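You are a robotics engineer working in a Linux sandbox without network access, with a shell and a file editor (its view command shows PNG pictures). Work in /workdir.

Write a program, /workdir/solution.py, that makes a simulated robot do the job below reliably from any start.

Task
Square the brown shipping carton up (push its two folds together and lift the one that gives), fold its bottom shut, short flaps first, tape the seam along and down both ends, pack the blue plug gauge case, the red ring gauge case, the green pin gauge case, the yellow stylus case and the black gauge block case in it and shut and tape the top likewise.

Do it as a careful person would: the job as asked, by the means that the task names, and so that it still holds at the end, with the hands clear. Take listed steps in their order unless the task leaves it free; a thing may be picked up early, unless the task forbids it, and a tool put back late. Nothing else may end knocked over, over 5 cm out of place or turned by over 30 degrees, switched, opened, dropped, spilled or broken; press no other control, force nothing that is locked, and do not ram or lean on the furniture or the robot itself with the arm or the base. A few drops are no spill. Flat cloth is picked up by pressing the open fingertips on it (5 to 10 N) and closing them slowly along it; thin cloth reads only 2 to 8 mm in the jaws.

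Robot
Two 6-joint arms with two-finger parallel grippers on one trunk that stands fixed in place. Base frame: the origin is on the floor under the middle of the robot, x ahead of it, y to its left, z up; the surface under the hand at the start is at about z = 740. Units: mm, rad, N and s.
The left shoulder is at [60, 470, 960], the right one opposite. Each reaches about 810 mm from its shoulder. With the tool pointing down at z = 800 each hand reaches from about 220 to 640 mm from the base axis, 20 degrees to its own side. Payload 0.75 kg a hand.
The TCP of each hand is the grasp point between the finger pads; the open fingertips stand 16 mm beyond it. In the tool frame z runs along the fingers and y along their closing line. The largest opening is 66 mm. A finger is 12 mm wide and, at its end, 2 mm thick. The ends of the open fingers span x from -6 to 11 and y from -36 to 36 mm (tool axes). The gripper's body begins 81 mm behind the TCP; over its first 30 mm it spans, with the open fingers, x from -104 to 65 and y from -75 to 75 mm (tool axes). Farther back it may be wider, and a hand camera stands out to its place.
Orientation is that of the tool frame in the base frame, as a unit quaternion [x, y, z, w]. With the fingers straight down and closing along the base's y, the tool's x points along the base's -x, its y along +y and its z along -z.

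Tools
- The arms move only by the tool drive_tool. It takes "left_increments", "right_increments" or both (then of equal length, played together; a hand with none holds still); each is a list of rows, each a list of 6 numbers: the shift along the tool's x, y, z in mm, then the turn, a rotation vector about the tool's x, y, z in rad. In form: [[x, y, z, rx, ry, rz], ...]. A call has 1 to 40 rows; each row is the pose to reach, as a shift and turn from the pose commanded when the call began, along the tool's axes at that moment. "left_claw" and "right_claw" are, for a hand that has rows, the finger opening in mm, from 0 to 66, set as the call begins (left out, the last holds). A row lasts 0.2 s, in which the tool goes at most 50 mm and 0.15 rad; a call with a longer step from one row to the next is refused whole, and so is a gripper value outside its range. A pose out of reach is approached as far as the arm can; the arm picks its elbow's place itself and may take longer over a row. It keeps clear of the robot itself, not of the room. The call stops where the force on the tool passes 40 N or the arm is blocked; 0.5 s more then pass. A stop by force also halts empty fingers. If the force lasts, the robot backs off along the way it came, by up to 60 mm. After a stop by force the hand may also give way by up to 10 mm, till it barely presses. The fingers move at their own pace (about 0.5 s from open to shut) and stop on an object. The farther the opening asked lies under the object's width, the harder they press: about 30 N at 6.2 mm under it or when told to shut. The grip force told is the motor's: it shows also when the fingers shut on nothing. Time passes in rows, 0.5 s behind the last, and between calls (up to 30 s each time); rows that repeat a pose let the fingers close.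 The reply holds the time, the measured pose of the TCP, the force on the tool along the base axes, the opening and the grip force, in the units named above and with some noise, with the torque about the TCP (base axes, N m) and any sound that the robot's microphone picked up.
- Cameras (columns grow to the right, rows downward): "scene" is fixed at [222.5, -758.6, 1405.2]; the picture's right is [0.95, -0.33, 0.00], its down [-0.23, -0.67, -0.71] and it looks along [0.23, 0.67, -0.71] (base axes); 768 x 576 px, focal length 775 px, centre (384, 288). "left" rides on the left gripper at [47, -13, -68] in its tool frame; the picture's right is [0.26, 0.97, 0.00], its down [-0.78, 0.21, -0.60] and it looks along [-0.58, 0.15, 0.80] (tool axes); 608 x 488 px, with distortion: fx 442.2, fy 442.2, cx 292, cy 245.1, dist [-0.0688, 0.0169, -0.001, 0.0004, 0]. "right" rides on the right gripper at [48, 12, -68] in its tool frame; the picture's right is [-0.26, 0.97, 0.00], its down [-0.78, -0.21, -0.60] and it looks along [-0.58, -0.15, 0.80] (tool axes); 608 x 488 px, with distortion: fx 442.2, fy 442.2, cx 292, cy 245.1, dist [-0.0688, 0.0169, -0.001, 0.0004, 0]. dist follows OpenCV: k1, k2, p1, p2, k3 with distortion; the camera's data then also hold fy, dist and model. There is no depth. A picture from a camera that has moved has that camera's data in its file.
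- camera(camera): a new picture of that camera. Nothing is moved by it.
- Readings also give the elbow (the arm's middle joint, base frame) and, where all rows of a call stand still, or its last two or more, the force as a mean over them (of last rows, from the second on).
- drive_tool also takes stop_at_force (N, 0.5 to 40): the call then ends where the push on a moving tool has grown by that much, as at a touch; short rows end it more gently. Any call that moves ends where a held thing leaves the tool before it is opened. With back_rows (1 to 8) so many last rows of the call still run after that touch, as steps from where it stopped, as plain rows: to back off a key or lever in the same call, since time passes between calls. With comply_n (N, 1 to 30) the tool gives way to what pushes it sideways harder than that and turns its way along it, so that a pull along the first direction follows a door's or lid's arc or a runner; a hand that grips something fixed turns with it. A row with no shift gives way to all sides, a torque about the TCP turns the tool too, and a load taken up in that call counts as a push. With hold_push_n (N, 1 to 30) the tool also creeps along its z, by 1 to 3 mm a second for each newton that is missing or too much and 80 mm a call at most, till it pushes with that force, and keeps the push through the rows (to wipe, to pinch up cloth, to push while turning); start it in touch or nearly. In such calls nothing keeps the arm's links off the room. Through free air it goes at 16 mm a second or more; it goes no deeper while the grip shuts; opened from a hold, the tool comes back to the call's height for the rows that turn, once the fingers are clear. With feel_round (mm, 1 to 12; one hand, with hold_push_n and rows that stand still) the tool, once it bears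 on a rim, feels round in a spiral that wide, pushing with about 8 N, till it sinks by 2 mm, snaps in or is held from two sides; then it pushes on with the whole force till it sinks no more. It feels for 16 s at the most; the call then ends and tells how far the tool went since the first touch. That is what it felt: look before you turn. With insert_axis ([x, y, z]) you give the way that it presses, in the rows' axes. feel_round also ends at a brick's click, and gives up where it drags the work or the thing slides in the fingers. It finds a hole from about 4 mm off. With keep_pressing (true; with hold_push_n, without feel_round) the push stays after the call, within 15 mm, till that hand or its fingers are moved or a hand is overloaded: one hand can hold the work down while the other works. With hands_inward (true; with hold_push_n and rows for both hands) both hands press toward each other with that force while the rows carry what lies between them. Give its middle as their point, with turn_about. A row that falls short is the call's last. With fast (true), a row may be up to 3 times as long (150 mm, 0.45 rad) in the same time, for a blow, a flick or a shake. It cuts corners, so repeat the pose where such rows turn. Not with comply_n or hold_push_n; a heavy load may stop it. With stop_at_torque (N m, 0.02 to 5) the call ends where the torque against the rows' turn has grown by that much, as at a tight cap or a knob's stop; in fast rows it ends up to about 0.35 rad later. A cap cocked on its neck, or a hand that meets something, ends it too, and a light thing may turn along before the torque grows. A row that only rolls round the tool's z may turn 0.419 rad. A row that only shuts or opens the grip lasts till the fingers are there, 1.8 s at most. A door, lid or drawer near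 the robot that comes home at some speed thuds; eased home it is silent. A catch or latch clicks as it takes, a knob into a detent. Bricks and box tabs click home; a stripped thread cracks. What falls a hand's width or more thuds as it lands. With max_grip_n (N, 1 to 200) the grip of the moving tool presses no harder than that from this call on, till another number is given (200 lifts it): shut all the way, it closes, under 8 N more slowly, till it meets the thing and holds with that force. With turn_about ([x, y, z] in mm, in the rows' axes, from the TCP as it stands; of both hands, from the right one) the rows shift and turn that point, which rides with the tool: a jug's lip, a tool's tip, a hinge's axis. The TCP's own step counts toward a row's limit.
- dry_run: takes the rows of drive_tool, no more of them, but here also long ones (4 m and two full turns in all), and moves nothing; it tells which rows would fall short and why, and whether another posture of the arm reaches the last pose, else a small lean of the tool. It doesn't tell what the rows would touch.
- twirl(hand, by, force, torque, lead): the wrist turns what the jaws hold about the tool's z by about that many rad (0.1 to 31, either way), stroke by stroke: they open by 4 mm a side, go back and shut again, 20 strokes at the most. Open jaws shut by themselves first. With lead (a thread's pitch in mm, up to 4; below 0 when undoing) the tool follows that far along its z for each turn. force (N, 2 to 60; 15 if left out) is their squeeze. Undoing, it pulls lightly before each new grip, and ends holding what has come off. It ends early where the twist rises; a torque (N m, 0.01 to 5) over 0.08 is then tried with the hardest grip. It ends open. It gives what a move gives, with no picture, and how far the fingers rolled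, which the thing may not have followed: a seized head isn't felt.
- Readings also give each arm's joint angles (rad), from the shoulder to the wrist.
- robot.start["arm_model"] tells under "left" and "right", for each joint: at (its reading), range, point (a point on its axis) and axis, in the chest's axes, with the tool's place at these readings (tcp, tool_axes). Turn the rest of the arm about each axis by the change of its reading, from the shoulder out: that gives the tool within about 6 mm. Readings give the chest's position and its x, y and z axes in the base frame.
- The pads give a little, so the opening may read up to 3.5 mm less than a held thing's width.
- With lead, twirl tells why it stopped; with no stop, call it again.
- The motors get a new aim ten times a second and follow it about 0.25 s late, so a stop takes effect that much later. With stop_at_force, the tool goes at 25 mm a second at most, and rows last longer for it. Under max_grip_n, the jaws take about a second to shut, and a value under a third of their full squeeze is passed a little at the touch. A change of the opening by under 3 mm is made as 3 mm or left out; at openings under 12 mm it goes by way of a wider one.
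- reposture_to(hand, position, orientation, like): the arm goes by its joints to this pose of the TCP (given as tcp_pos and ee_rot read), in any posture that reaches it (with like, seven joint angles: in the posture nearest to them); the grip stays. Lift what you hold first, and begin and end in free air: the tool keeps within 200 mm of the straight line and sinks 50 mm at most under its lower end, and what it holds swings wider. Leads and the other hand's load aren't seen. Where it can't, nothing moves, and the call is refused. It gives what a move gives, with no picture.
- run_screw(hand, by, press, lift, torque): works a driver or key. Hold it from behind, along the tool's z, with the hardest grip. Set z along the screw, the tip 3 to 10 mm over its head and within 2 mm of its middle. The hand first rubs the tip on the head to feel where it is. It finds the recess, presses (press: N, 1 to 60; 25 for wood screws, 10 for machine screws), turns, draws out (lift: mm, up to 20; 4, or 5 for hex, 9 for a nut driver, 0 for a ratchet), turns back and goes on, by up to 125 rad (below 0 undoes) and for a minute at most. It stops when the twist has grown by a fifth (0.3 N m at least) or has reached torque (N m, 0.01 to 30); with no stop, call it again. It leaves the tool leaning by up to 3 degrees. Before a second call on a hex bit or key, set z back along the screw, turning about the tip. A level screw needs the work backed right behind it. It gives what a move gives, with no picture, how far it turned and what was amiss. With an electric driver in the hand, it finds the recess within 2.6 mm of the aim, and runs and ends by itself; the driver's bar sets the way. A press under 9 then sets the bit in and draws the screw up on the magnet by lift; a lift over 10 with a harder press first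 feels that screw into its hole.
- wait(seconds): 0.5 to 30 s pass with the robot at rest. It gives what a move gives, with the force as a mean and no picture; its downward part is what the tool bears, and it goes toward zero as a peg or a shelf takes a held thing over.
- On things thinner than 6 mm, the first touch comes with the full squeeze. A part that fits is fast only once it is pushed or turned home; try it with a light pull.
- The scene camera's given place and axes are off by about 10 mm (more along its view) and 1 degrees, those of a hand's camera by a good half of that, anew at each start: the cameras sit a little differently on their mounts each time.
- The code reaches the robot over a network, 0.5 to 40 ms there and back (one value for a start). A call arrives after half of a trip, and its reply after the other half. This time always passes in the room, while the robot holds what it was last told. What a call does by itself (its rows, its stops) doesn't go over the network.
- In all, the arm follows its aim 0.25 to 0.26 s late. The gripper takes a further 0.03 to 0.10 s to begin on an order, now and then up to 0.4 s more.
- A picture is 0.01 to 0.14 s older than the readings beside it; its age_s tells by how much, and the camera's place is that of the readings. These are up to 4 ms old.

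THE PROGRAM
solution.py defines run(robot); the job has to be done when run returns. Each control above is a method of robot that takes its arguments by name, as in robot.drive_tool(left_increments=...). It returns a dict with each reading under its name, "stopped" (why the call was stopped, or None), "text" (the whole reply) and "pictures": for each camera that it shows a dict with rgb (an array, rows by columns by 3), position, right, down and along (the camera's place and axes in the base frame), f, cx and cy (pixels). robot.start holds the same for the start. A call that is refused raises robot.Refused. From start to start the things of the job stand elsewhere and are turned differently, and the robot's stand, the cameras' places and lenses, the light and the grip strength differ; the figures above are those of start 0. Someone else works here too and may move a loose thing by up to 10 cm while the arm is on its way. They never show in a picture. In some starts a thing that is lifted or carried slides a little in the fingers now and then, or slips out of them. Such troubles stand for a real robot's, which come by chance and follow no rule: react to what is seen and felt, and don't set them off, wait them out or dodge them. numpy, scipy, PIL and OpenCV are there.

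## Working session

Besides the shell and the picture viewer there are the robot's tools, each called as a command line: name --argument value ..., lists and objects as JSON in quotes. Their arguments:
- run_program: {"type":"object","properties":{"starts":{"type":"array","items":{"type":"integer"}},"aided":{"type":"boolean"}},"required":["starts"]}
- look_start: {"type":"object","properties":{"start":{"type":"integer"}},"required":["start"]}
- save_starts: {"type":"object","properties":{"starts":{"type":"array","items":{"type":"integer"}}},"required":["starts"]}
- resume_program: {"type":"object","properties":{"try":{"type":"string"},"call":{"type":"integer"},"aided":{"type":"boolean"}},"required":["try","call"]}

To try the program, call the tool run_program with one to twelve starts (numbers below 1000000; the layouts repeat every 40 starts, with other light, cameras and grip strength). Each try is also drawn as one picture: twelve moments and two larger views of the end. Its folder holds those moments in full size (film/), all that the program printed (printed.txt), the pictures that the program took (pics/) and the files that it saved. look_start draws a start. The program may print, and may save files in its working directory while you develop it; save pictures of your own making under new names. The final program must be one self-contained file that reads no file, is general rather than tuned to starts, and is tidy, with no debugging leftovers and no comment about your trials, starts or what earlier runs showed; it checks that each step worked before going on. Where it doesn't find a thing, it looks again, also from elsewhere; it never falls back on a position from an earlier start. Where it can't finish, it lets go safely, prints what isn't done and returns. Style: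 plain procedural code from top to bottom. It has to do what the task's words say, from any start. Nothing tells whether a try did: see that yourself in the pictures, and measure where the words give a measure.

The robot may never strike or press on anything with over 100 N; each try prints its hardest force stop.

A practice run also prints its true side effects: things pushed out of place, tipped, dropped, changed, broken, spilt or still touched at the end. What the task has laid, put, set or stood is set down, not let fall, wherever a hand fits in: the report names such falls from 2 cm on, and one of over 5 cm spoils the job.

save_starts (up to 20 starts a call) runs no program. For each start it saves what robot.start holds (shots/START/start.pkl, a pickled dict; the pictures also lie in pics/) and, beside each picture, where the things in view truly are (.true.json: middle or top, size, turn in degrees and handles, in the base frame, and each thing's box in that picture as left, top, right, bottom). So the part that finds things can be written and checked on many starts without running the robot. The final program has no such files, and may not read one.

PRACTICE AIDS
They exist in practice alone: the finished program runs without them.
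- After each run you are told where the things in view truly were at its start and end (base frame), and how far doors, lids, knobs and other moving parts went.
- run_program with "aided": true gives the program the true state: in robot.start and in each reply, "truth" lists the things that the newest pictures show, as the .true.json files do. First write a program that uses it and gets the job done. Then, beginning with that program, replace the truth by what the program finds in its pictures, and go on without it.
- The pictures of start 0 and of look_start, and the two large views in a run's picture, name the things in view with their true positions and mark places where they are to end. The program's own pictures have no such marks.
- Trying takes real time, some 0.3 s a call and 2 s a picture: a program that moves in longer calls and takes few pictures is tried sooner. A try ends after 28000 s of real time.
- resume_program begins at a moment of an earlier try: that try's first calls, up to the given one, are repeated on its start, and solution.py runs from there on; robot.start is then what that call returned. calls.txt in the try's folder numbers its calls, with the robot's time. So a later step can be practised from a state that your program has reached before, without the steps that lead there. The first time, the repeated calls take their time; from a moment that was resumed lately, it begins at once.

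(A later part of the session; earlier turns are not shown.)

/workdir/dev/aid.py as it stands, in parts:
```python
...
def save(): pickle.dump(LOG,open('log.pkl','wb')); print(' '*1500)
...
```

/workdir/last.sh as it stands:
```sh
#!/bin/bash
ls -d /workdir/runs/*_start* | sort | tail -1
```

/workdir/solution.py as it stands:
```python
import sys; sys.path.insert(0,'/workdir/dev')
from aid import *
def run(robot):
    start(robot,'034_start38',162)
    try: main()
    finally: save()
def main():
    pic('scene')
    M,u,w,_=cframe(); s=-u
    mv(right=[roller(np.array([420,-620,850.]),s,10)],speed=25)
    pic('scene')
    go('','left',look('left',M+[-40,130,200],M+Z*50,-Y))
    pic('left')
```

resume_program --try "runs/034_start38" --call 162 --aided true

```text
start 38: the program ran to its end; ended at 573 s after 5 calls; force stops 0; side effects: rp gun is still touched; picture: runs/035_start38/film.png
truly, at the start (base frame, mm): brown shipping carton middle [410.0, -100.0, 742.0], turned -90.0 degrees; blue plug gauge case middle [492.0, 206.0, 758.0], turned -90.0 degrees; brown shipping carton inside top [365.0, -100.0, 823.0], turned -90.0 degrees; red ring gauge case middle [512.0, 120.0, 759.0], turned -90.0 degrees; green pin gauge case middle [350.0, 120.0, 760.0], turned -90.0 degrees; yellow stylus case middle [365.0, 206.0, 757.0], turned -90.0 degrees; black gauge block case middle [430.0, 120.0, 758.0], turned -90.0 degrees; grey outgoing tray middle [430.0, 160.0, 748.0], turned -90.0 degrees; brown shipping carton left bottom flap middle [323.0, -65.0, 748.0], turned to 0.0 degrees (shut 90.0, open 0.0); brown shipping carton front bottom flap middle [319.0, -100.0, 742.0], turned to 0.0 degrees (shut 90.0, open 0.0); brown shipping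 carton left wall middle [410.0, -65.0, 748.0], turned to 2.0 degrees (shut 90.0, open 0.0); brown shipping carton back bottom flap middle [319.0, -260.0, 751.0], turned to 0.0 degrees (shut 90.0, open 0.0); brown shipping carton back wall middle [410.0, -260.0, 751.0], turned to 178.0 degrees (shut 90.0, open 0.0); brown shipping carton right bottom flap middle [323.0, -295.0, 745.0], turned to -0.0 degrees (shut 90.0, open 0.0); brown shipping carton left top flap middle [497.0, -65.0, 748.0], turned to 0.0 degrees (shut 90.0, open 0.0); brown shipping carton front top flap middle [501.0, -100.0, 742.0], turned to 0.0 degrees (shut 90.0, open 0.0)
truly, at the end (base frame, mm): brown shipping carton middle [310.0, -86.0, 871.0], turned -97.0 degrees; blue plug gauge case middle [492.0, 206.0, 758.0], turned -90.0 degrees; brown shipping carton inside top [392.0, -95.0, 916.0], turned -97.0 degrees; green pin gauge case middle [350.0, 120.0, 760.0], turned -90.0 degrees; yellow stylus case middle [365.0, 206.0, 757.0], turned -90.0 degrees; brown shipping carton left bottom flap middle [401.0, -18.0, 908.0], turned to 104.8 degrees (shut 90.0, open 0.0); brown shipping carton front bottom flap middle [351.0, -90.0, 921.0], turned to 91.2 degrees (shut 90.0, open 0.0); brown shipping carton back bottom flap middle [433.0, -100.0, 921.0], turned to 91.2 degrees (shut 90.0, open 0.0); red tape gun middle [419.0, -597.0, 996.0], turned 94.0 degrees; brown shipping carton right bottom flap middle [383.0, -172.0, 908.0], turned to 104.9 degrees (shut 90.0, open 0.0); brown shipping carton back wall middle [473.0, -105.0, 871.0], turned to 90.1 degrees (shut 90.0, open 0.0); brown shipping carton right wall middle [378.0, -211.0, 871.0], turned to 89.9 degrees (shut 90.0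, open 0.0); brown shipping carton front top flap middle [311.0, -86.0, 780.0], turned to 1.5 degrees (shut 90.0, open 0.0); brown shipping carton back top flap middle [473.0, -105.0, 780.0], turned to 0.4 degrees (shut 90.0, open 0.0); brown shipping carton right top flap middle [378.0, -211.0, 784.0], turned to 0.4 degrees (shut 90.0, open 0.0); grey outgoing tray middle [430.0, 160.0, 748.0], turned -90.0 degrees
truly, parts that move: brown shipping carton left bottom flap turns from 90 (shut) to 0 (open) degrees: 0 at the start, 0 to 104.8 on the way, 104.8 at the end; brown shipping carton front bottom flap turns from 90 (shut) to 0 (open) degrees: 0 at the start, 0 to 91.2 on the way, 91.2 at the end; brown shipping carton left wall turns from 90 (shut) to 0 (open) degrees: 2 at the start, 2 to 89.9 on the way, 89.9 at the end; brown shipping carton back bottom flap turns from 90 (shut) to 0 (open) degrees: 0 at the start, 0 to 91.2 on the way, 91.2 at the end; brown shipping carton back wall turns from 90 (shut) to 0 (open) degrees: 178 at the start, 90.1 to 178 on the way, 90.1 at the end; brown shipping carton right bottom flap turns from 90 (shut) to 0 (open) degrees: -0 at the start, -0 to 104.9 on the way, 104.9 at the end; brown shipping carton left top flap turns from 90 (shut) to 0 (open) degrees: 0 at the start, 0 to 0 on the way, 0 at the end; brown shipping carton front top flap turns from 90 (shut) to 0 (open) degrees: 0 at the start, 0 to 1.5 on the way, 1.5 at the end
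#164  r[ 418 -619  849] e[-2  1 -1] F[-8  4 -8]  | BBF=91 FBF=91 LBF=105 LW=90 RBF=105 M[392 -95 871] r[ 0  0 -7]
#166  l[372 -17 991] e[-1  0 -2] F[-7 11 -3]  | BBF=91 FBF=91 LBF=105 LW=90 RBF=105 M[392 -95 871] r[ 0  0 -7]
```

```bash
cd /workdir; python3 - <<'E'
from PIL import Image
import glob,subprocess
d=subprocess.check_output('./last.sh').decode().strip()
a=Image.open(sorted(glob.glob(d+'/pics/*scene.png'))[-1]).crop((240,190,480,450)).resize((720,780),Image.LANCZOS)
b=Image.open(sorted(glob.glob(d+'/pics/*left.png'))[-1])
o=Image.new('RGB',(1330,780)); o.paste(a,(0,0)); o.paste(b,(720,0)); o.save('tmp/a.png')
E
```

```text
(no output)
```

View /workdir/tmp/a.png

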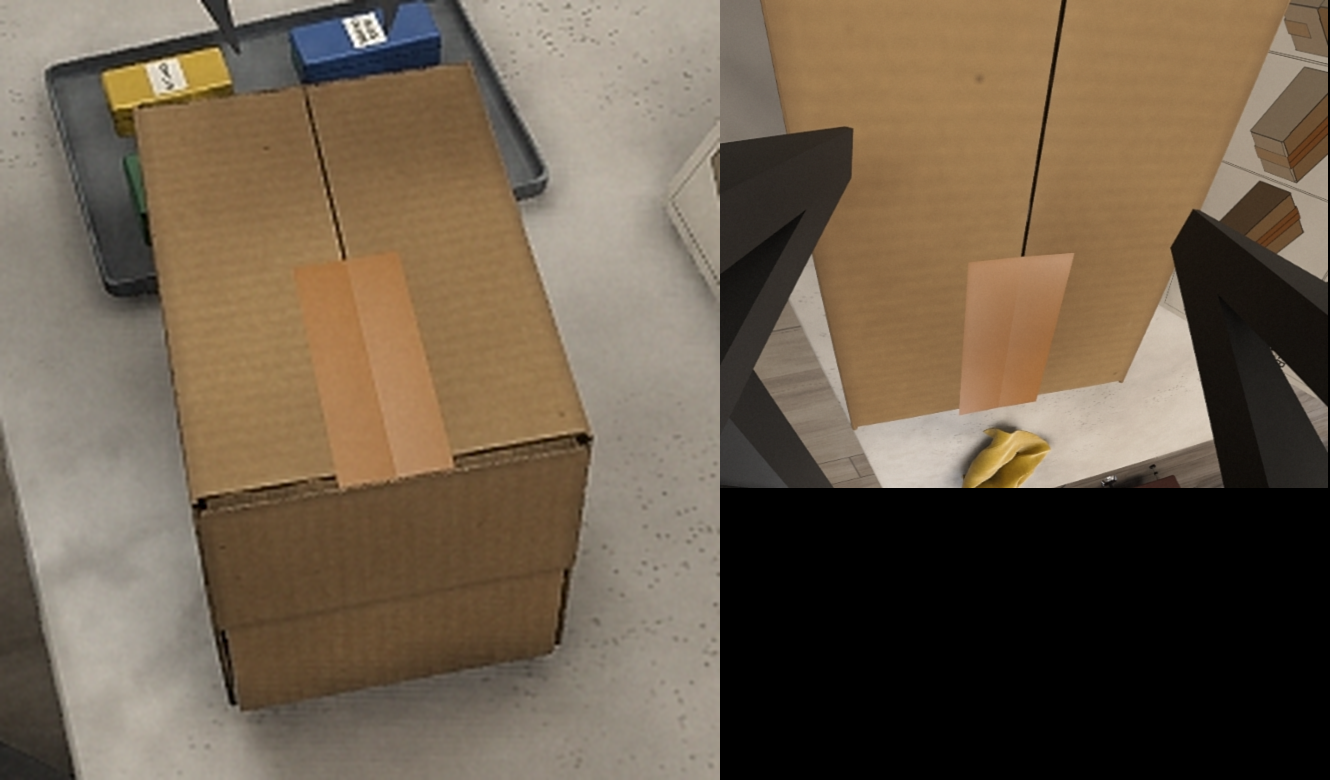

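```bash
cd /workdir; wc -l dev/*.py; cat y.sh pr.sh last.sh
```

```text
   82 dev/aid.py
   19 dev/cam.py
    6 dev/head.py
   47 dev/kin.py
  141 dev/lib.py
  261 dev/mo.py
  556 total
#!/bin/bash
# usage: y.sh [run n] <<E body E
( echo "import sys; sys.path.insert(0,'/workdir/dev')
from aid import *
def run(robot):
    start(robot${1:+,'$1',$2})
    try: main()
    finally: save()"; cat ) > /workdir/solution.py
#!/bin/bash
cat ${1:-$(/workdir/last.sh)}/printed.txt | sed 's/gun\[[^|]*//; s/ *$//' | cut -c1-${2:-230}
#!/bin/bash
ls -d /workdir/runs/*_start* | sort | tail -1
```

```bash
cd /workdir; cat dev/mo.py; cat dev/aid.py
```

```text
import numpy as np
from scipy.spatial.transform import Rotation

X, Y, Z = np.eye(3)
rad = np.radians
HANDS = ('left', 'right')
SIDE = {'left': -1.0, 'right': 1.0}
SHOULDER = {'left': np.array([60., 470., 960.]), 'right': np.array([60., -470., 960.])}
UPPER, FORE, WRIST = np.hypot(60, 300), 300., 199.8
BEND = np.arctan2(60, 300)
LIMITS = np.array([[-3.0, 3.0], [-1.77, 1.19], [0.3, 3.05], [-3.0, 3.0], [0.2, 2.16], [-3.0, 3.0]])
FLANGE = np.array([[0, 0, 1.], [0, 1, 0], [-1, 0, 0]])
STIFFNESS = np.array([165., 200., 330., 70., 130., 16.])
SAG = np.array([0, 0.0027, 0.0014, 0.007, 0.004, 0])
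FRICTION = np.array([0.003, 0.0072, 0.0075, 0.003, 0.004, 0.003])
GEARING = np.array([0.0003, 0.0015, 0.0002, 0.0005, 0.0005, 0])
HAND_BALLS = [[0, -55, -88, 33], [0, 55, -88, 33], [0, 0, -88, 40], [48, 0, -84, 28], [-65, 0, -117, 33], [-102, 0, -117, 35],
              [0, 0, -145, 42], [0, 0, -200, 48]]
S = {}


class Trouble(Exception):
    pass


def unit(v):
    v = np.asarray(v, float)
    return v / np.linalg.norm(v)


def mat(r):
    return Rotation.from_rotvec(r).as_matrix()


def rot(axis, angle):
    x, y, z = unit(axis)
    K = np.array([[0, -z, y], [z, 0, -x], [-y, x, 0]])
    return np.eye(3) + np.sin(angle) * K + (1 - np.cos(angle)) * K @ K


def rotvec(R):
    return Rotation.from_matrix(R).as_rotvec()


def frame(z, x):
    z = unit(z)
    x = unit(np.asarray(x, float) - np.dot(x, z) * z)
    return np.column_stack([x, np.cross(z, x), z])


def chain(hand, q):
    s = SIDE[hand]
    A = rot(Z, s * q[0])
    elbow = SHOULDER[hand] + A @ rot(Y, q[1]) @ [60., 0, 300.]
    B = A @ rot(Y, q[1] + q[2] - np.pi / 2)
    wrist = elbow + B[:, 0] * FORE
    C = B @ rot(X, s * q[3])
    D = C @ rot(Y, q[4])
    R = D @ rot(X, s * q[5]) @ FLANGE
    points = np.array([SHOULDER[hand], SHOULDER[hand], elbow, wrist, wrist, wrist])
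    axes = np.array([s * Z, A[:, 1], A[:, 1], s * B[:, 0], C[:, 1], s * D[:, 0]])
    return wrist + R[:, 2] * WRIST, R, points, axes


def fk(hand, q):
    return chain(hand, q)[:2]


def ik(hand, p, R):
    s = SIDE[hand]
    w = np.asarray(p) - R[:, 2] * WRIST - SHOULDER[hand]
    d = min(np.linalg.norm(w), UPPER + FORE - 0.001)
    q1 = np.arctan2(w[1], w[0])
    q2 = np.arctan2(np.hypot(w[0], w[1]), w[2]) - np.arccos((UPPER**2 + d * d - FORE**2) / (2 * UPPER * d)) - BEND
    q3 = np.pi - np.arccos((UPPER**2 + FORE**2 - d * d) / (2 * UPPER * FORE)) + BEND
    M = (rot(Z, q1) @ rot(Y, q2 + q3 - np.pi / 2)).T @ R @ FLANGE.T
    return np.array([s * q1, q2, q3, s * np.arctan2(M[1, 0], -M[2, 0]), np.arccos(np.clip(M[0, 0], -1, 1)),
                     s * np.arctan2(M[0, 1], M[0, 2])])


def margin(hand, p, R):
    q = ik(hand, p, R)
    return min((q - LIMITS[:, 0]).min(), (LIMITS[:, 1] - q).min())


def torques(points, axes, at, force):
    return np.sum(np.cross((at - points) / 1000, force) * axes, axis=1)


def weight_torques(hand, q):
    p, R, points, axes = chain(hand, q)
    g = torques(points, axes, points[3] + 100 * R[:, 2], 9.8 * Z)
    g[:3] += torques(points, axes, (points[2] + points[3]) / 2, 7.8 * Z)[:3]
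    g[:2] += torques(points, axes, (points[0] + points[2]) / 2, 9.8 * Z)[:2]
    return g


def call(name, **arguments):
    reply = getattr(S['robot'], name)(**arguments)
    S['now'].update(reply)
    return reply


def reading(hand):
    return np.array(S['now'][hand + '_tcp_pos'], float), Rotation.from_quat(S['now'][hand + '_ee_rot']).as_matrix()


def joints(hand):
    return ik(hand, *reading(hand)) + S[hand]['offset']


def pose(hand):
    return fk(hand, joints(hand))


def goal(hand):
    return fk(hand, S[hand]['q'])


def restart(hand):
    """Commands the arm to stay where it is, so that its commanded pose is known again."""
    S[hand].update(q=joints(hand), slip=np.zeros(6), trim=np.zeros(6))
    p, R = S[hand]['sent'] = command(hand, S[hand]['q'], np.zeros(3))
    call('reposture_to', hand=hand, position=p.tolist(), orientation=Rotation.from_matrix(R).as_quat().tolist(),
         like=list(S['now'][hand + '_joint angles']))


def command(hand, q, push):
    """The pose to send so that the soft, rubbing joints come to q while the tool pushes with this force."""
    arm = S[hand]
    arm['slip'] = np.clip(arm['slip'] + (q - arm['q']) / 0.004, -1, 1)
    arm['q'], arm['push'] = q, push
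    p, R, points, axes = chain(hand, q)
    load = torques(points, axes, p + R @ arm['tip'], push)
    if arm['load'] is not None:
        load += torques(points, axes, p + R @ arm['load'][1], arm['load'][0] * Z)
    g = weight_torques(hand, q)
    give = load / STIFFNESS + SAG * g + (FRICTION + GEARING * np.abs(g + load)) * arm['slip']
    return fk(hand, q - arm['offset'] + give + arm['trim'])


def play(tracks, **options):
    """tracks: for each hand a list of (joint angles, push), one for each row."""
    count = len(next(iter(tracks.values())))
    for first in range(0, count, 40):
        arguments = dict(options)
        for hand, track in tracks.items():
            p0, R0 = S[hand]['sent']
            rows = []
            for q, push in track[first:first + 40]:
                p, R = S[hand]['sent'] = command(hand, q, push)
                rows.append([float(v) for v in np.r_[R0.T @ (p - p0), rotvec(R0.T @ R)]])
            arguments[hand + '_increments'] = rows
        if call('drive_tool', **arguments)['stopped']:
            for hand in tracks:
                restart(hand)
            return False
    return True


def move(left=None, right=None, speed=25., turn=0.1, hold=0, by_joints=False, **options):
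    """Takes the hands through lists of (position, axes) or (position, axes, push). False if it was stopped."""
    ways = {h: [(*goal(h), S[h]['push'])] + [(np.asarray(w[0], float), w[1], np.asarray(w[2] if len(w) > 2 else (0, 0, 0), float))
                                             for w in way] for h, way in (('left', left), ('right', right)) if way}
    tracks = {h: [] for h in ways}
    for i in range(len(next(iter(ways.values()))) - 1):
        def between(h, t):
            (p0, R0, f0), (p1, R1, f1) = ways[h][i:i + 2]
            if by_joints:
                return (1 - t) * ik(h, p0, R0) + t * ik(h, p1, R1), f0 + t * (f1 - f0)
            return ik(h, p0 + t * (p1 - p0), mat(t * rotvec(R1 @ R0.T)) @ R0), f0 + t * (f1 - f0)
        need = 0
        for h in ways:
            P = [fk(h, between(h, t)[0]) for t in np.linspace(0, 1, 7)]
            need = max(need, np.linalg.norm(ways[h][i + 1][2] - ways[h][i][2]) / 6,
                       *[6 * max(np.linalg.norm(b[0] - a[0]) / speed, np.linalg.norm(rotvec(b[1] @ a[1].T)) / turn) for a, b in zip(P, P[1:])])
        n = int(need) + 1
        for h in ways:
            tracks[h] += [between(h, (j + 1) / n) for j in range(n)]
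    for h, track in tracks.items():
        Q = np.array([S[h]['q']] + [t[0] for t in track])
        if np.any(Q[1:] < LIMITS[:, 0] - 0.03) or np.any(Q[1:] > LIMITS[:, 1] + 0.02) or np.abs(np.diff(Q, axis=0)).max() > 1:
            raise Trouble(f'the {h} arm cannot go there {Q.min(0).round(2)} {Q.max(0).round(2)}')
        track += [track[-1]] * hold
    return play(tracks, **options)


def settle(*hands, within=1.5):
    for _ in range(3):
        off = [h for h in hands if np.linalg.norm(np.subtract(*[p + R @ S[h]['tip'] for p, R in (pose(h), goal(h))])) > within]
        if not off:
            return
        for h in off:
            miss = S[h]['q'] - joints(h)
            short = miss * S[h]['slip'] > 0
            S[h]['trim'] = S[h]['trim'] + np.clip(miss, -0.02, 0.02) * np.where(short, 1, 0.5)
            S[h]['slip'] = np.where(np.abs(miss) > 0.002, np.sign(miss), S[h]['slip'])
        play({h: [(S[h]['q'], S[h]['push'])] for h in off})


def balls(hand, q):
    """Spheres (x, y, z, radius) that wrap the hand, its load and the forearm."""
    p, R, points, _ = chain(hand, q)
    half = S['now'][hand + '_gripper_width'] / 2
    local = np.array([[2, s * (half + out), z, r] for s in (-1, 1) for out, z, r in ((2, 8, 9), (8, -20, 17), (12, -50, 22))]
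                     + HAND_BALLS + S[hand]['held'], float)
    forearm = [np.r_[points[3] + t * (points[2] - points[3]), 45] for t in (0.25, 0.5, 0.75, 1)]
    return np.vstack([np.c_[p + local[:, :3] @ R.T, local[:, 3]], forearm])


def gaps(hand, q, other):
    B = balls(hand, q)
    out = [np.linalg.norm(B[:, None, :3] - other[:, :3], axis=2) - other[:, 3]]
    for centre, axes, half in S['things'].values():
        d = np.abs((B[:, :3] - centre) @ axes) - half
        out.append((np.linalg.norm(np.maximum(d, 0), axis=1) + np.minimum(d.max(axis=1), 0))[:, None])
    return np.hstack(out) - B[:, 3:]


def travel(hand, p, R, *_, **options):
    """Takes one hand to a pose round everything that is known to stand in the way."""
    name = HANDS[hand == 'left']
    other = balls(name, S[name]['q'])
    first, last = S[hand]['q'], ik(hand, p, R)
    need = np.minimum(np.minimum(gaps(hand, first, other), gaps(hand, last, other)) - 4, 25)

    def length(a, b):
        return np.abs((b - a) * [450, 450, 350, 120, 220, 90]).sum()

    def free(a, b):
        steps = np.linspace(0, 1, int(length(a, b) / 30) + 3)[1:]
        return all((gaps(hand, a + t * (b - a), other) >= need).all() for t in steps[np.argsort(np.abs(steps - 0.5))])

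    rng = np.random.default_rng(0)
    nodes, ways = [first], [[]]
    ends, backs = [last], [[last]]
    way = [last] if free(first, last) else None
    for spread in np.repeat([0.15, 0.3, 0.5, 0.8], 4):
        if way:
            break
        tries = first + rng.uniform(-0.1, 1.1, (25, 1)) * (last - first) + rng.normal(size=(25, 6)) * spread - [0, spread / 2, 0, 0, 0, 0]
        for q in sorted(np.clip(tries, LIMITS[:, 0] + 0.05, LIMITS[:, 1] - 0.05), key=lambda q: length(first, q) + length(q, last)):
            if (gaps(hand, q, other) < need).any():
                continue
            i, j = (next((k for k in np.argsort([length(n, q) for n in tree])[:3] if free(tree[k], q)), None) for tree in (nodes, ends))
            if i is not None and j is not None:
                way = ways[i] + [q] + backs[j]
                break
            if i is not None:
                nodes.append(q), ways.append(ways[i] + [q])
            if j is not None:
                ends.append(q), backs.append([q] + backs[j])
    if not way:
        raise Trouble(f'no free way for the {hand} arm')
    return move(**{hand: [fk(hand, q) for q in way]}, by_joints=True, **options)


def begin(robot):
    S.update(robot=robot, now=dict(robot.start), things={})
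    for hand in HANDS:
        S[hand] = dict(offset=np.zeros(6), tip=np.array([2., 0, 16]), load=None, held=[])
"""aided-experiment helpers on top of mo.py"""
import sys,pickle,copy
sys.path.insert(0,'/workdir/dev')
import mo
from mo import *
from lib import carton_truth, OFF
np.set_printoptions(precision=1, suppress=True, linewidth=200)
LOG=[]; T={}; N=[0]
_call=mo.call
def call(name,**k):
    o=_call(name,**k); N[0]+=1
    for t in o.get('truth',[]): T[t['name'].replace('brown shipping ','')]=dict(t,n=N[0])
    LOG.append(dict(o,n=N[0],name=name,state=copy.deepcopy({k:v for k,v in S.items() if k not in('robot','now')})))
    for k in o:
        if 'out of reach' in k or 'sound' in k or 'heard' in k: print('   >>',N[0],k,o[k])
    return o
mo.call=call
def start(robot,run=None,n=None):
    begin(robot)
    for t in robot.start.get('truth',[]): T[t['name'].replace('brown shipping ','')]=dict(t,n=n or 0)
    for h in HANDS: S[h]['offset']=OFF[h].copy()
    if not run:
        for h in HANDS: restart(h)
    if run:
        l=[l for l in pickle.load(open(f'/workdir/runs/{run}/log.pkl','rb')) if l['n']==n][0]; N[0]=n
        if 'state' in l:
            for k,v in l['state'].items(): S[k]=dict(S[k],**v) if k in HANDS else v
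        if 'state' not in l or l.get('stopped'):
            for h in HANDS: restart(h)
def angles():
    out=[]
    for k,t in sorted(T.items()):
        if t['n']==N[0] and 'now' in t and abs(t['now'])>3 and 'back wall' not in k and not('right wall' in k and T.get('carton left wall',{}).get('n')==N[0]): out.append(''.join(w[0] for w in k.split()[1:]).upper()+f"={t['now']:.0f}")
    try:
        C,R,th=ct(); out.append(f"M{(C+80*R[:,2]).round().astype(int)} r{np.degrees(rotvec(R@near_axes(R).T)).round().astype(int)}")
    except Exception as e: pass
    return ' '.join(out)
def near_axes(R): return np.where(np.abs(R)>=np.abs(R).max(0),np.sign(R),0)
def ct(): return carton_truth(S['now']['truth'])
def show(tag='',hs=HANDS):
    s=f'#{N[0]} {tag}'
    for h in hs:
        (p,R),(g,G)=pose(h),goal(h); t=S[h]['tip']
        s+=f" {h[0]}{(p+R@t).round().astype(int)} e{(p+R@t-g-G@t).round().astype(int)} F{np.array(S['now'][h+'_ft_force']).round().astype(int)}"
    print(s,(S['now']['stopped'] or '')[11:70],'|',angles())
def mv(tag='',**k):
    r=move(**k); show(tag,[h for h in HANDS if k.get(h)]); return r
def pic(*cs):
    for c in cs: call('camera',camera=c)
def save(): pickle.dump(LOG,open('log.pkl','wb')); print(' '*1500)
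def at(tip,R,push=(0,0,0),pt=(2,0,16)): return np.asarray(tip,float)-R@pt,R,np.asarray(push,float)
def lean(toward,deg,x): return frame(-Z*np.cos(rad(deg))-unit(toward)*np.sin(rad(deg)),x)
def look(h,eye,to,up=Z):
    Mp=np.array([47.4,12.5*SIDE[h],-67.7]); a=unit([-0.577,-0.153*SIDE[h],0.803]); d=unit([-0.776,-0.205*SIDE[h],-0.597])
    R=frame(unit(np.array(to,float)-eye),up)@frame(a,d).T
    return np.array(eye,float)-R@Mp,R
def cframe():
    """middle, u (leftwards), w (away), carton axes"""
    C,R,th=ct(); u=-R[:,0].copy(); u[2]=0; u=unit(u)
    if u[1]<0: u=-u
    return C+80*R[:,2],u,np.cross(u,Z),R
def boxes(carton=True):
    th=S['things']
    th['table']=(np.array([500,0,640.]),np.eye(3),np.array([900,1500,100.]))
    th['plate']=(np.array([0,0,783.]),np.eye(3),np.array([195,700,50.]))
    for k,n,top in (('tray','grey outgoing tray',778),('gun','red tape gun',798)):
        if n in T and T[n]['centre'][2]<780:
            t=T[n]; th[k]=(np.r_[t['centre'][:2],740],rot(Z,rad(t['yaw'])),np.r_[np.array(t['size'][:2])/2,top-740])
    th['card']=(np.array([720,-170,873.]),rot(Y,rad(37)),np.array([5,220,170.]))
    if carton:
        C,R,_=ct(); th['carton']=(C+80*R[:,2],R,np.array([120,132,85.]))
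def go(tag,h,pose_,**k):
    r=travel(h,*pose_,**k); show(tag,[h]); return r
ROLLER=np.array([-12.,-33,258])
def gun_in_hand():
    t=T['red tape gun']; p,R=pose('right')
    if t['n']!=N[0]: return 'gun unseen'
    c,h=R.T@(np.array(t['centre'])-p),R.T@(np.array(t['handles'][0])-p)
    return f"gun c{c.round()} h{h.round()} w{S['now']['right_gripper_width']}"
def roller(c,s,lam,push=(0,0,0)):
    l=rad(lam); z=-Z*np.cos(l)-s*np.sin(l)
    return at(c,frame(z,np.cross(s,Z)),push,ROLLER)
```

```bash
cd /workdir; for r in 033 034; do echo == $r; tail -n +7 runs/${r}_start38/solution.py; ./pr.sh runs/${r}_start38; done; sed -n '/def carton_truth/,/^def [a-z]/p' dev/lib.py | head -40
```

```text
== 033
def main():
    pic('scene')
    M,u,w,_=cframe(); boxes()
    S['things']['carton']=(M-Z*10,_,np.array([120,120,85.]))
    D=frame(-Z*np.cos(rad(10))+X*np.sin(rad(10)),-X)
    go('','right',([335,-488,850],D),right_claw=66)
    mv(right=[([335,-488,768],D)],speed=15)
    mv(right=[goal('right')],right_claw=0,hold=4)
    S['right']['load']=(2,np.zeros(3))
    mv(right=[([345,-488,828],D),([375,-488,888],D),([405,-488,948],D)],speed=8)
    S['right']['load']=(4,np.array([0,0,150.])); S['right']['tip']=ROLLER
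    mv(right=[([405,-488,1060],D),([390,-430,1180],frame(-Z,-X))],speed=15,turn=0.05)
    pic('scene'); print(gun_in_hand())
    RL=lean(u,45,-u)
    top=M+Z*54
    go('','left',at(top+u*75+Z*70,RL),left_claw=66)
    mv(left=[at(top+u*75+Z*40,RL),at(top+u*75,RL,-12*Z,(8,0,16))],speed=8,hold=2)
    pic('scene','left')
    s=-u
    mv(right=[roller(top+Z*60+s*130,s,20),roller(top+Z*50,s,20)],speed=15,turn=0.05)
    pic('scene'); print(gun_in_hand())
    mv(right=[roller(top+Z*20,s,20),roller(top+Z*12,s,20,-6*Z)],speed=5,hold=3); print(gun_in_hand())
    pic('left')
    for d in (30,60,100):
        mv(right=[roller(top+Z*12+s*d,s,20,-6*Z+2*s)],speed=6); print(gun_in_hand())
    pic('scene','left')
#126  r[ 336 -488  831] e[ 0  0 -3] F[ 6  0 -2]  | BBF=54 FBF=54 LBF=104 LW=90 RBF=105 M[391 -97 871] r[ 0  0 -7]
#127  r[ 334 -490  752] e[-2 -2  0] F[3 0 3]  | BBF=54 FBF=54 LBF=104 LW=90 RBF=105 M[391 -97 871] r[ 0  0 -7]
#128  r[ 334 -490  751] e[-2 -2 -1] F[ 1 -1  6]  | BBF=54 FBF=54 LBF=104 LW=90 RBF=105 M[391 -97 871] r[ 0  0 -7]
#129  r[ 404 -488  929] e[-2  0 -3] F[-1  0 -6]  | BBF=54 FBF=54 LBF=104 LW=90 RBF=105 M[391 -97 871] r[ 0  0 -7]
#130  r[ 402 -465  920] e[ 0 -2 -2] F[-5 -1 -9]  | BBF=54 FBF=54 LBF=104 LW=90 RBF=105 M[391 -97 871] r[ 0  0 -7]
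gun c[ -9.  19. 116.] h[-11.   1.  22.] w21.6
#132  l[400 -22 993] e[ 0  0 -2] F[-7  5 -2]  | BBF=54 FBF=54 LBF=104 LW=90 RBF=105 M[391 -97 871] r[ 0  0 -7]
#133  l[401 -19 926] e[ 1 -1  5] F[ 2 -2 18]  | BBF=91 FBF=91 LBF=104 LW=90 RBF=105 M[392 -97 871] r[ 0  0 -7]
#136  r[391 -97 973] e[ 0  0 -2] F[ -7  -6 -11]  | BBF=91 FBF=91 LBF=104 LW=90 RBF=105 M[392 -97 871] r[ 0  0 -7]
gun c[ -8.  18. 116.] h[-10.   1.  23.] w21.9
   >> 138 heard rip
#138  r[390 -97 934] e[-1  0 -4] F[2 3 1]  | BBF=91 FBF=91 LBF=105 LW=90 RBF=105 M[392 -97 871] r[ 0  0 -7]
gun c[ -9.  18. 115.] h[-11.   1.  22.] w21.9
   >> 140 heard rip
#140  r[ 387 -129  933] e[ 0 -3 -4] F[6 5 8]  | BBF=91 FBF=91 LBF=105 LW=90 RBF=105 M[392 -97 871] r[ 0  0 -7]
gun c[ -9.  19. 115.] h[-10.   1.  22.] w21.9
   >> 141 heard rip
#141  r[ 383 -160  933] e[-1 -4 -4] F[6 5 8]  | BBF=91 FBF=91 LBF=105 LW=90 RBF=105 M[392 -97 871] r[ 0  0 -7]
gun c[ -9.  19. 115.] h[-10.   2.  22.] w21.6
   >> 142 heard rip
#142  r[ 378 -199  933] e[ 0 -3 -4] F[6 5 7]  | BBF=91 FBF=91 LBF=105 LW=90 RBF=105 M[392 -97 871] r[ 0  0 -7]
gun c[ -9.  19. 115.] h[-10.   2.  22.] w21.6

== 034
def main():
    pic('scene')
    M,u,w,_=cframe(); s=-u
    E=M+Z*52.3+s*118.5
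    mv(right=[roller(E+Z*12-s*5,s,50,-6*Z+2*s)],speed=15,turn=0.05); print(gun_in_hand())
    for a in (0,45,90):
        n=Z*np.cos(rad(a))+s*np.sin(rad(a)); t=s*np.cos(rad(a))-Z*np.sin(rad(a))
        mv(str(a),right=[roller(E+n*12,s,50,-5*n+2*t)],speed=4)
    for d in (25,50):
        mv(right=[roller(E+s*12-Z*d,s,55,-5*s-2*Z)],speed=6); print(gun_in_hand())
    pic('scene')
    for lam in (45,40,35,30,25,20):
        mv(str(lam),right=[roller(E+s*12-Z*50,s,lam,-5*s)],speed=15,turn=0.04); print(gun_in_hand())
        if S['now'].get('heard') and 'rip' not in S['now'].get('heard'): print(S['now']['text']); 
        S['now'].pop('heard',None)
    mv(right=[roller(E+s*50-Z*50,s,20)],speed=8)
    mv(right=[roller(E+s*150-Z*20,s,10)],speed=15)
    pic('scene')
    p,R=goal('left'); mv(left=[(p+Z*60,R)],speed=10)
    go('','left',look('left',M+[-60,60,200],M+Z*50,X))
    pic('left','scene')
   >> 146 heard rip
#146  r[ 376 -218  926] e[ -2  -8 -10] F[0 0 1]  | BBF=91 FBF=91 LBF=105 LW=90 RBF=105 M[392 -97 871] r[ 0  0 -7]
gun c[-10.  23. 115.] h[-10.   1.  22.] w22.1
#147 0 r[ 375 -223  925] e[ -3  -8 -10] F[-2  2 -4]  | BBF=91 FBF=91 LBF=105 LW=90 RBF=105 M[392 -97 871] r[ 0  0 -7]
#148 45 r[ 371 -227  923] e[-5 -4 -9] F[ 1  0 -2]  | BBF=91 FBF=91 LBF=105 LW=90 RBF=105 M[392 -97 871] r[ 0  0 -7]
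#149 90 r[ 372 -222  923] e[-4  4  0] F[ 0  0 -2]  | BBF=91 FBF=91 LBF=105 LW=90 RBF=105 M[392 -97 871] r[ 0  0 -7]
#150  r[ 374 -222  899] e[-1  4  0] F[ 1 -1 -1]  | BBF=91 FBF=91 LBF=105 LW=90 RBF=105 M[392 -97 871] r[ 0  0 -7]
gun c[-11.  11. 117.] h[-10.  -1.  23.] w22.1
#151  r[ 374 -222  875] e[-2  5  1] F[0 0 0]  | BBF=91 FBF=91 LBF=105 LW=90 RBF=105 M[392 -97 871] r[ 0  0 -7]
gun c[-11.  11. 117.] h[-11.  -1.  23.] w22.1
#153 45 r[ 373 -215  879] e[-3 11  5] F[ 1 -1 -7]  | BBF=91 FBF=91 LBF=105 LW=90 RBF=105 M[392 -97 871] r[ 0  0 -7]
gun c[-10.  11. 117.] h[-11.  -1.  23.] w22.1
#154 40 r[ 375 -215  878] e[ 0 11  5] F[ 0 -1 -8]  | BBF=91 FBF=91 LBF=105 LW=90 RBF=105 M[392 -97 871] r[ 0  0 -7]
gun c[-11.  11. 117.] h[-10.  -0.  23.] w22.1
   >> 155 heard snap
#155 35 r[ 375 -216  878] e[-1 11  4] F[-5 -2 -6]  | BBF=91 FBF=91 LBF=105 LW=90 RBF=105 M[392 -97 871] r[ 0  0 -7]
gun c[-10.  11. 118.] h[-10.   0.  23.] w22.4
time_s: 554.1
left_tcp_pos: [403.9, -4.8, 938.6]
left_ee_rot: [-0.614, 0.684, -0.258, -0.299]
left_ft_force: [0.1, -1.2, 18.0]
left_moment: [-0.16, 0.0, -0.04]
left_gripper_width: 65.9
left_finger_force: 0.1
left_joint angles: [0.742, 0.562, 0.0, 1.372, 0.874, 0.881, 1.74]
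left_elbow: [215.1, 328.1, 1182.0]
right_tcp_pos: [350.1, -337.6, 1107.6]
right_ee_rot: [0.058, 0.944, 0.323, 0.021]
right_ft_force: [-4.8, -2.0, -5.7]
right_moment: [-0.43, 0.16, 0.03]
right_gripper_width: 22.4
right_finger_force: 23.7
right_joint angles: [0.04, -0.278, 0.0, 1.847, 0.653, 1.473, 0.129]
right_elbow: [35.1, -471.0, 1264.9]
right joints allow a turn about the tool's z of: [2.793, -3.142]
chest position: [-0.2, -0.1, 960.0]
chest axes: [[1.0, 0.0, 0.0002], [0.0, 1.0, 0.0001], [-0.0002, -0.0001, 1.0]]
heard: snap
#156 30 r[ 375 -215  879] e[-1 11  6] F[-5 -2 -7]  | BBF=91 FBF=91 LBF=105 LW=90 RBF=105 M[392 -97 871] r[ 0  0 -7]
gun c[-11.   9. 118.] h[-11.   0.  23.] w22.4
#157 25 r[ 375 -216  879] e[-1 11  6] F[-4 -5 -5]  | BBF=91 FBF=91 LBF=105 LW=90 RBF=105 M[392 -97 871] r[ 0  0 -7]
gun c[-11.   7. 118.] h[-11.  -0.  23.] w22.7
#158 20 r[ 376 -219  879] e[1 8 6] F[-6 -6 -4]  | BBF=91 FBF=91 LBF=105 LW=90 RBF=105 M[392 -97 871] r[ 0  0 -7]
gun c[-10.   5. 118.] h[-11.  -0.  23.] w23.0
#159  r[ 369 -261  872] e[-2  3 -2] F[ 7  2 -1]  | BBF=91 FBF=91 LBF=105 LW=90 RBF=105 M[392 -97 871] r[ 0  0 -7]
#160  r[ 358 -363  903] e[-1  0  0] F[-5  0 -9]  | BBF=91 FBF=91 LBF=105 LW=90 RBF=105 M[392 -97 871] r[ 0  0 -7]
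#162  l[402 -17 979] e[ 2  1 -2] F[ 0  0 -2]  | BBF=91 FBF=91 LBF=105 LW=90 RBF=105 M[392 -95 871] r[ 0  0 -7]

Traceback (most recent call last):
  File "solution.py", line 5, in run
    try: main()
         ~~~~^^
  File "solution.py", line 26, in main
    go('','left',look('left',M+[-60,60,200],M+Z*50,X))
    ~~^^^^^^^^^^^^^^^^^^^^^^^^^^^^^^^^^^^^^^^^^^^^^^^^
  File "/workdir/dev/aid.py", line 73, in go
    r=travel(h,*pose_,**k); show(tag,[h]); return r
  File "/workdir/dev/mo.py", line 255, in travel
    return move(**{hand: [fk(hand, q) for q in way]}, by_joints=True, **options)
  File "/workdir/dev/mo.py", line 183, in move
    raise Trouble(f'the {h} arm cannot go there {Q.min(0).round(2)} {Q.max(0).round(2)}')
mo.Trouble: the left arm cannot go there [0.8 0.5 0.2 0.5 1.  0.7] [0.9 1.  1.3 0.8 1.8 1.9]
def carton_truth(things):
    """origin = middle of the front wall's inner face; columns: a (to the right wall), b (to the top), c (to the back wall)"""
    T={t['name'].replace('brown shipping carton','').strip():t for t in things if 'carton' in t['name']}
    th=None
    for k in ('left wall','right wall','back wall'):
        if k in T: th=rad(T[k]['now'] if k!='back wall' else 180-T[k]['now'])
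    def model(th):
        d=np.array([np.cos(th),0,np.sin(th)]); n=np.array([np.sin(th),0,-np.cos(th)])
        Wl={'front':(np.zeros(3),Z),'right':(115*X+80*d,-n),'back':(160*d,-Z),'left':(-115*X+80*d,n)}
        A=[];B=[]
        for k,t in T.items():
            w=k.split()
            if k=='': A.append(-1.5*Z);B.append(t['centre'])
            elif k=='inside': pass
            elif w[1]=='wall': m,i=Wl[w[0]]; A.append(m-1.5*i);B.append(t['centre'])
            else:
                m,i=Wl[w[0]]; s=1 if w[1]=='top' else -1; f=rad(t['now'])
                pv=m-1.5*i+s*Y*(50.5 if w[0] in('front','back') else 47)
                A+=[pv,pv+40*(np.cos(f)*s*Y+np.sin(f)*i)]; B+=[t['pivot'],t['centre']]
        A=np.array(A);B=np.array(B,float)
        U,S,V=np.linalg.svd((B-B.mean(0)).T@(A-A.mean(0))); R=U@np.diag([1,1,np.linalg.det(U@V)])@V
        p=B.mean(0)-R@A.mean(0)
        return np.abs(A@R.T+p-B).max(),p,R,th
    if th is None: return min((model(t) for t in rad(np.arange(0,130,1.))),key=lambda r:r[0])[1:]
    return model(th)[1:]
Bot.ct=lambda s: carton_truth(s.o['truth'])

def look(h,eye,at,up=Z):
```

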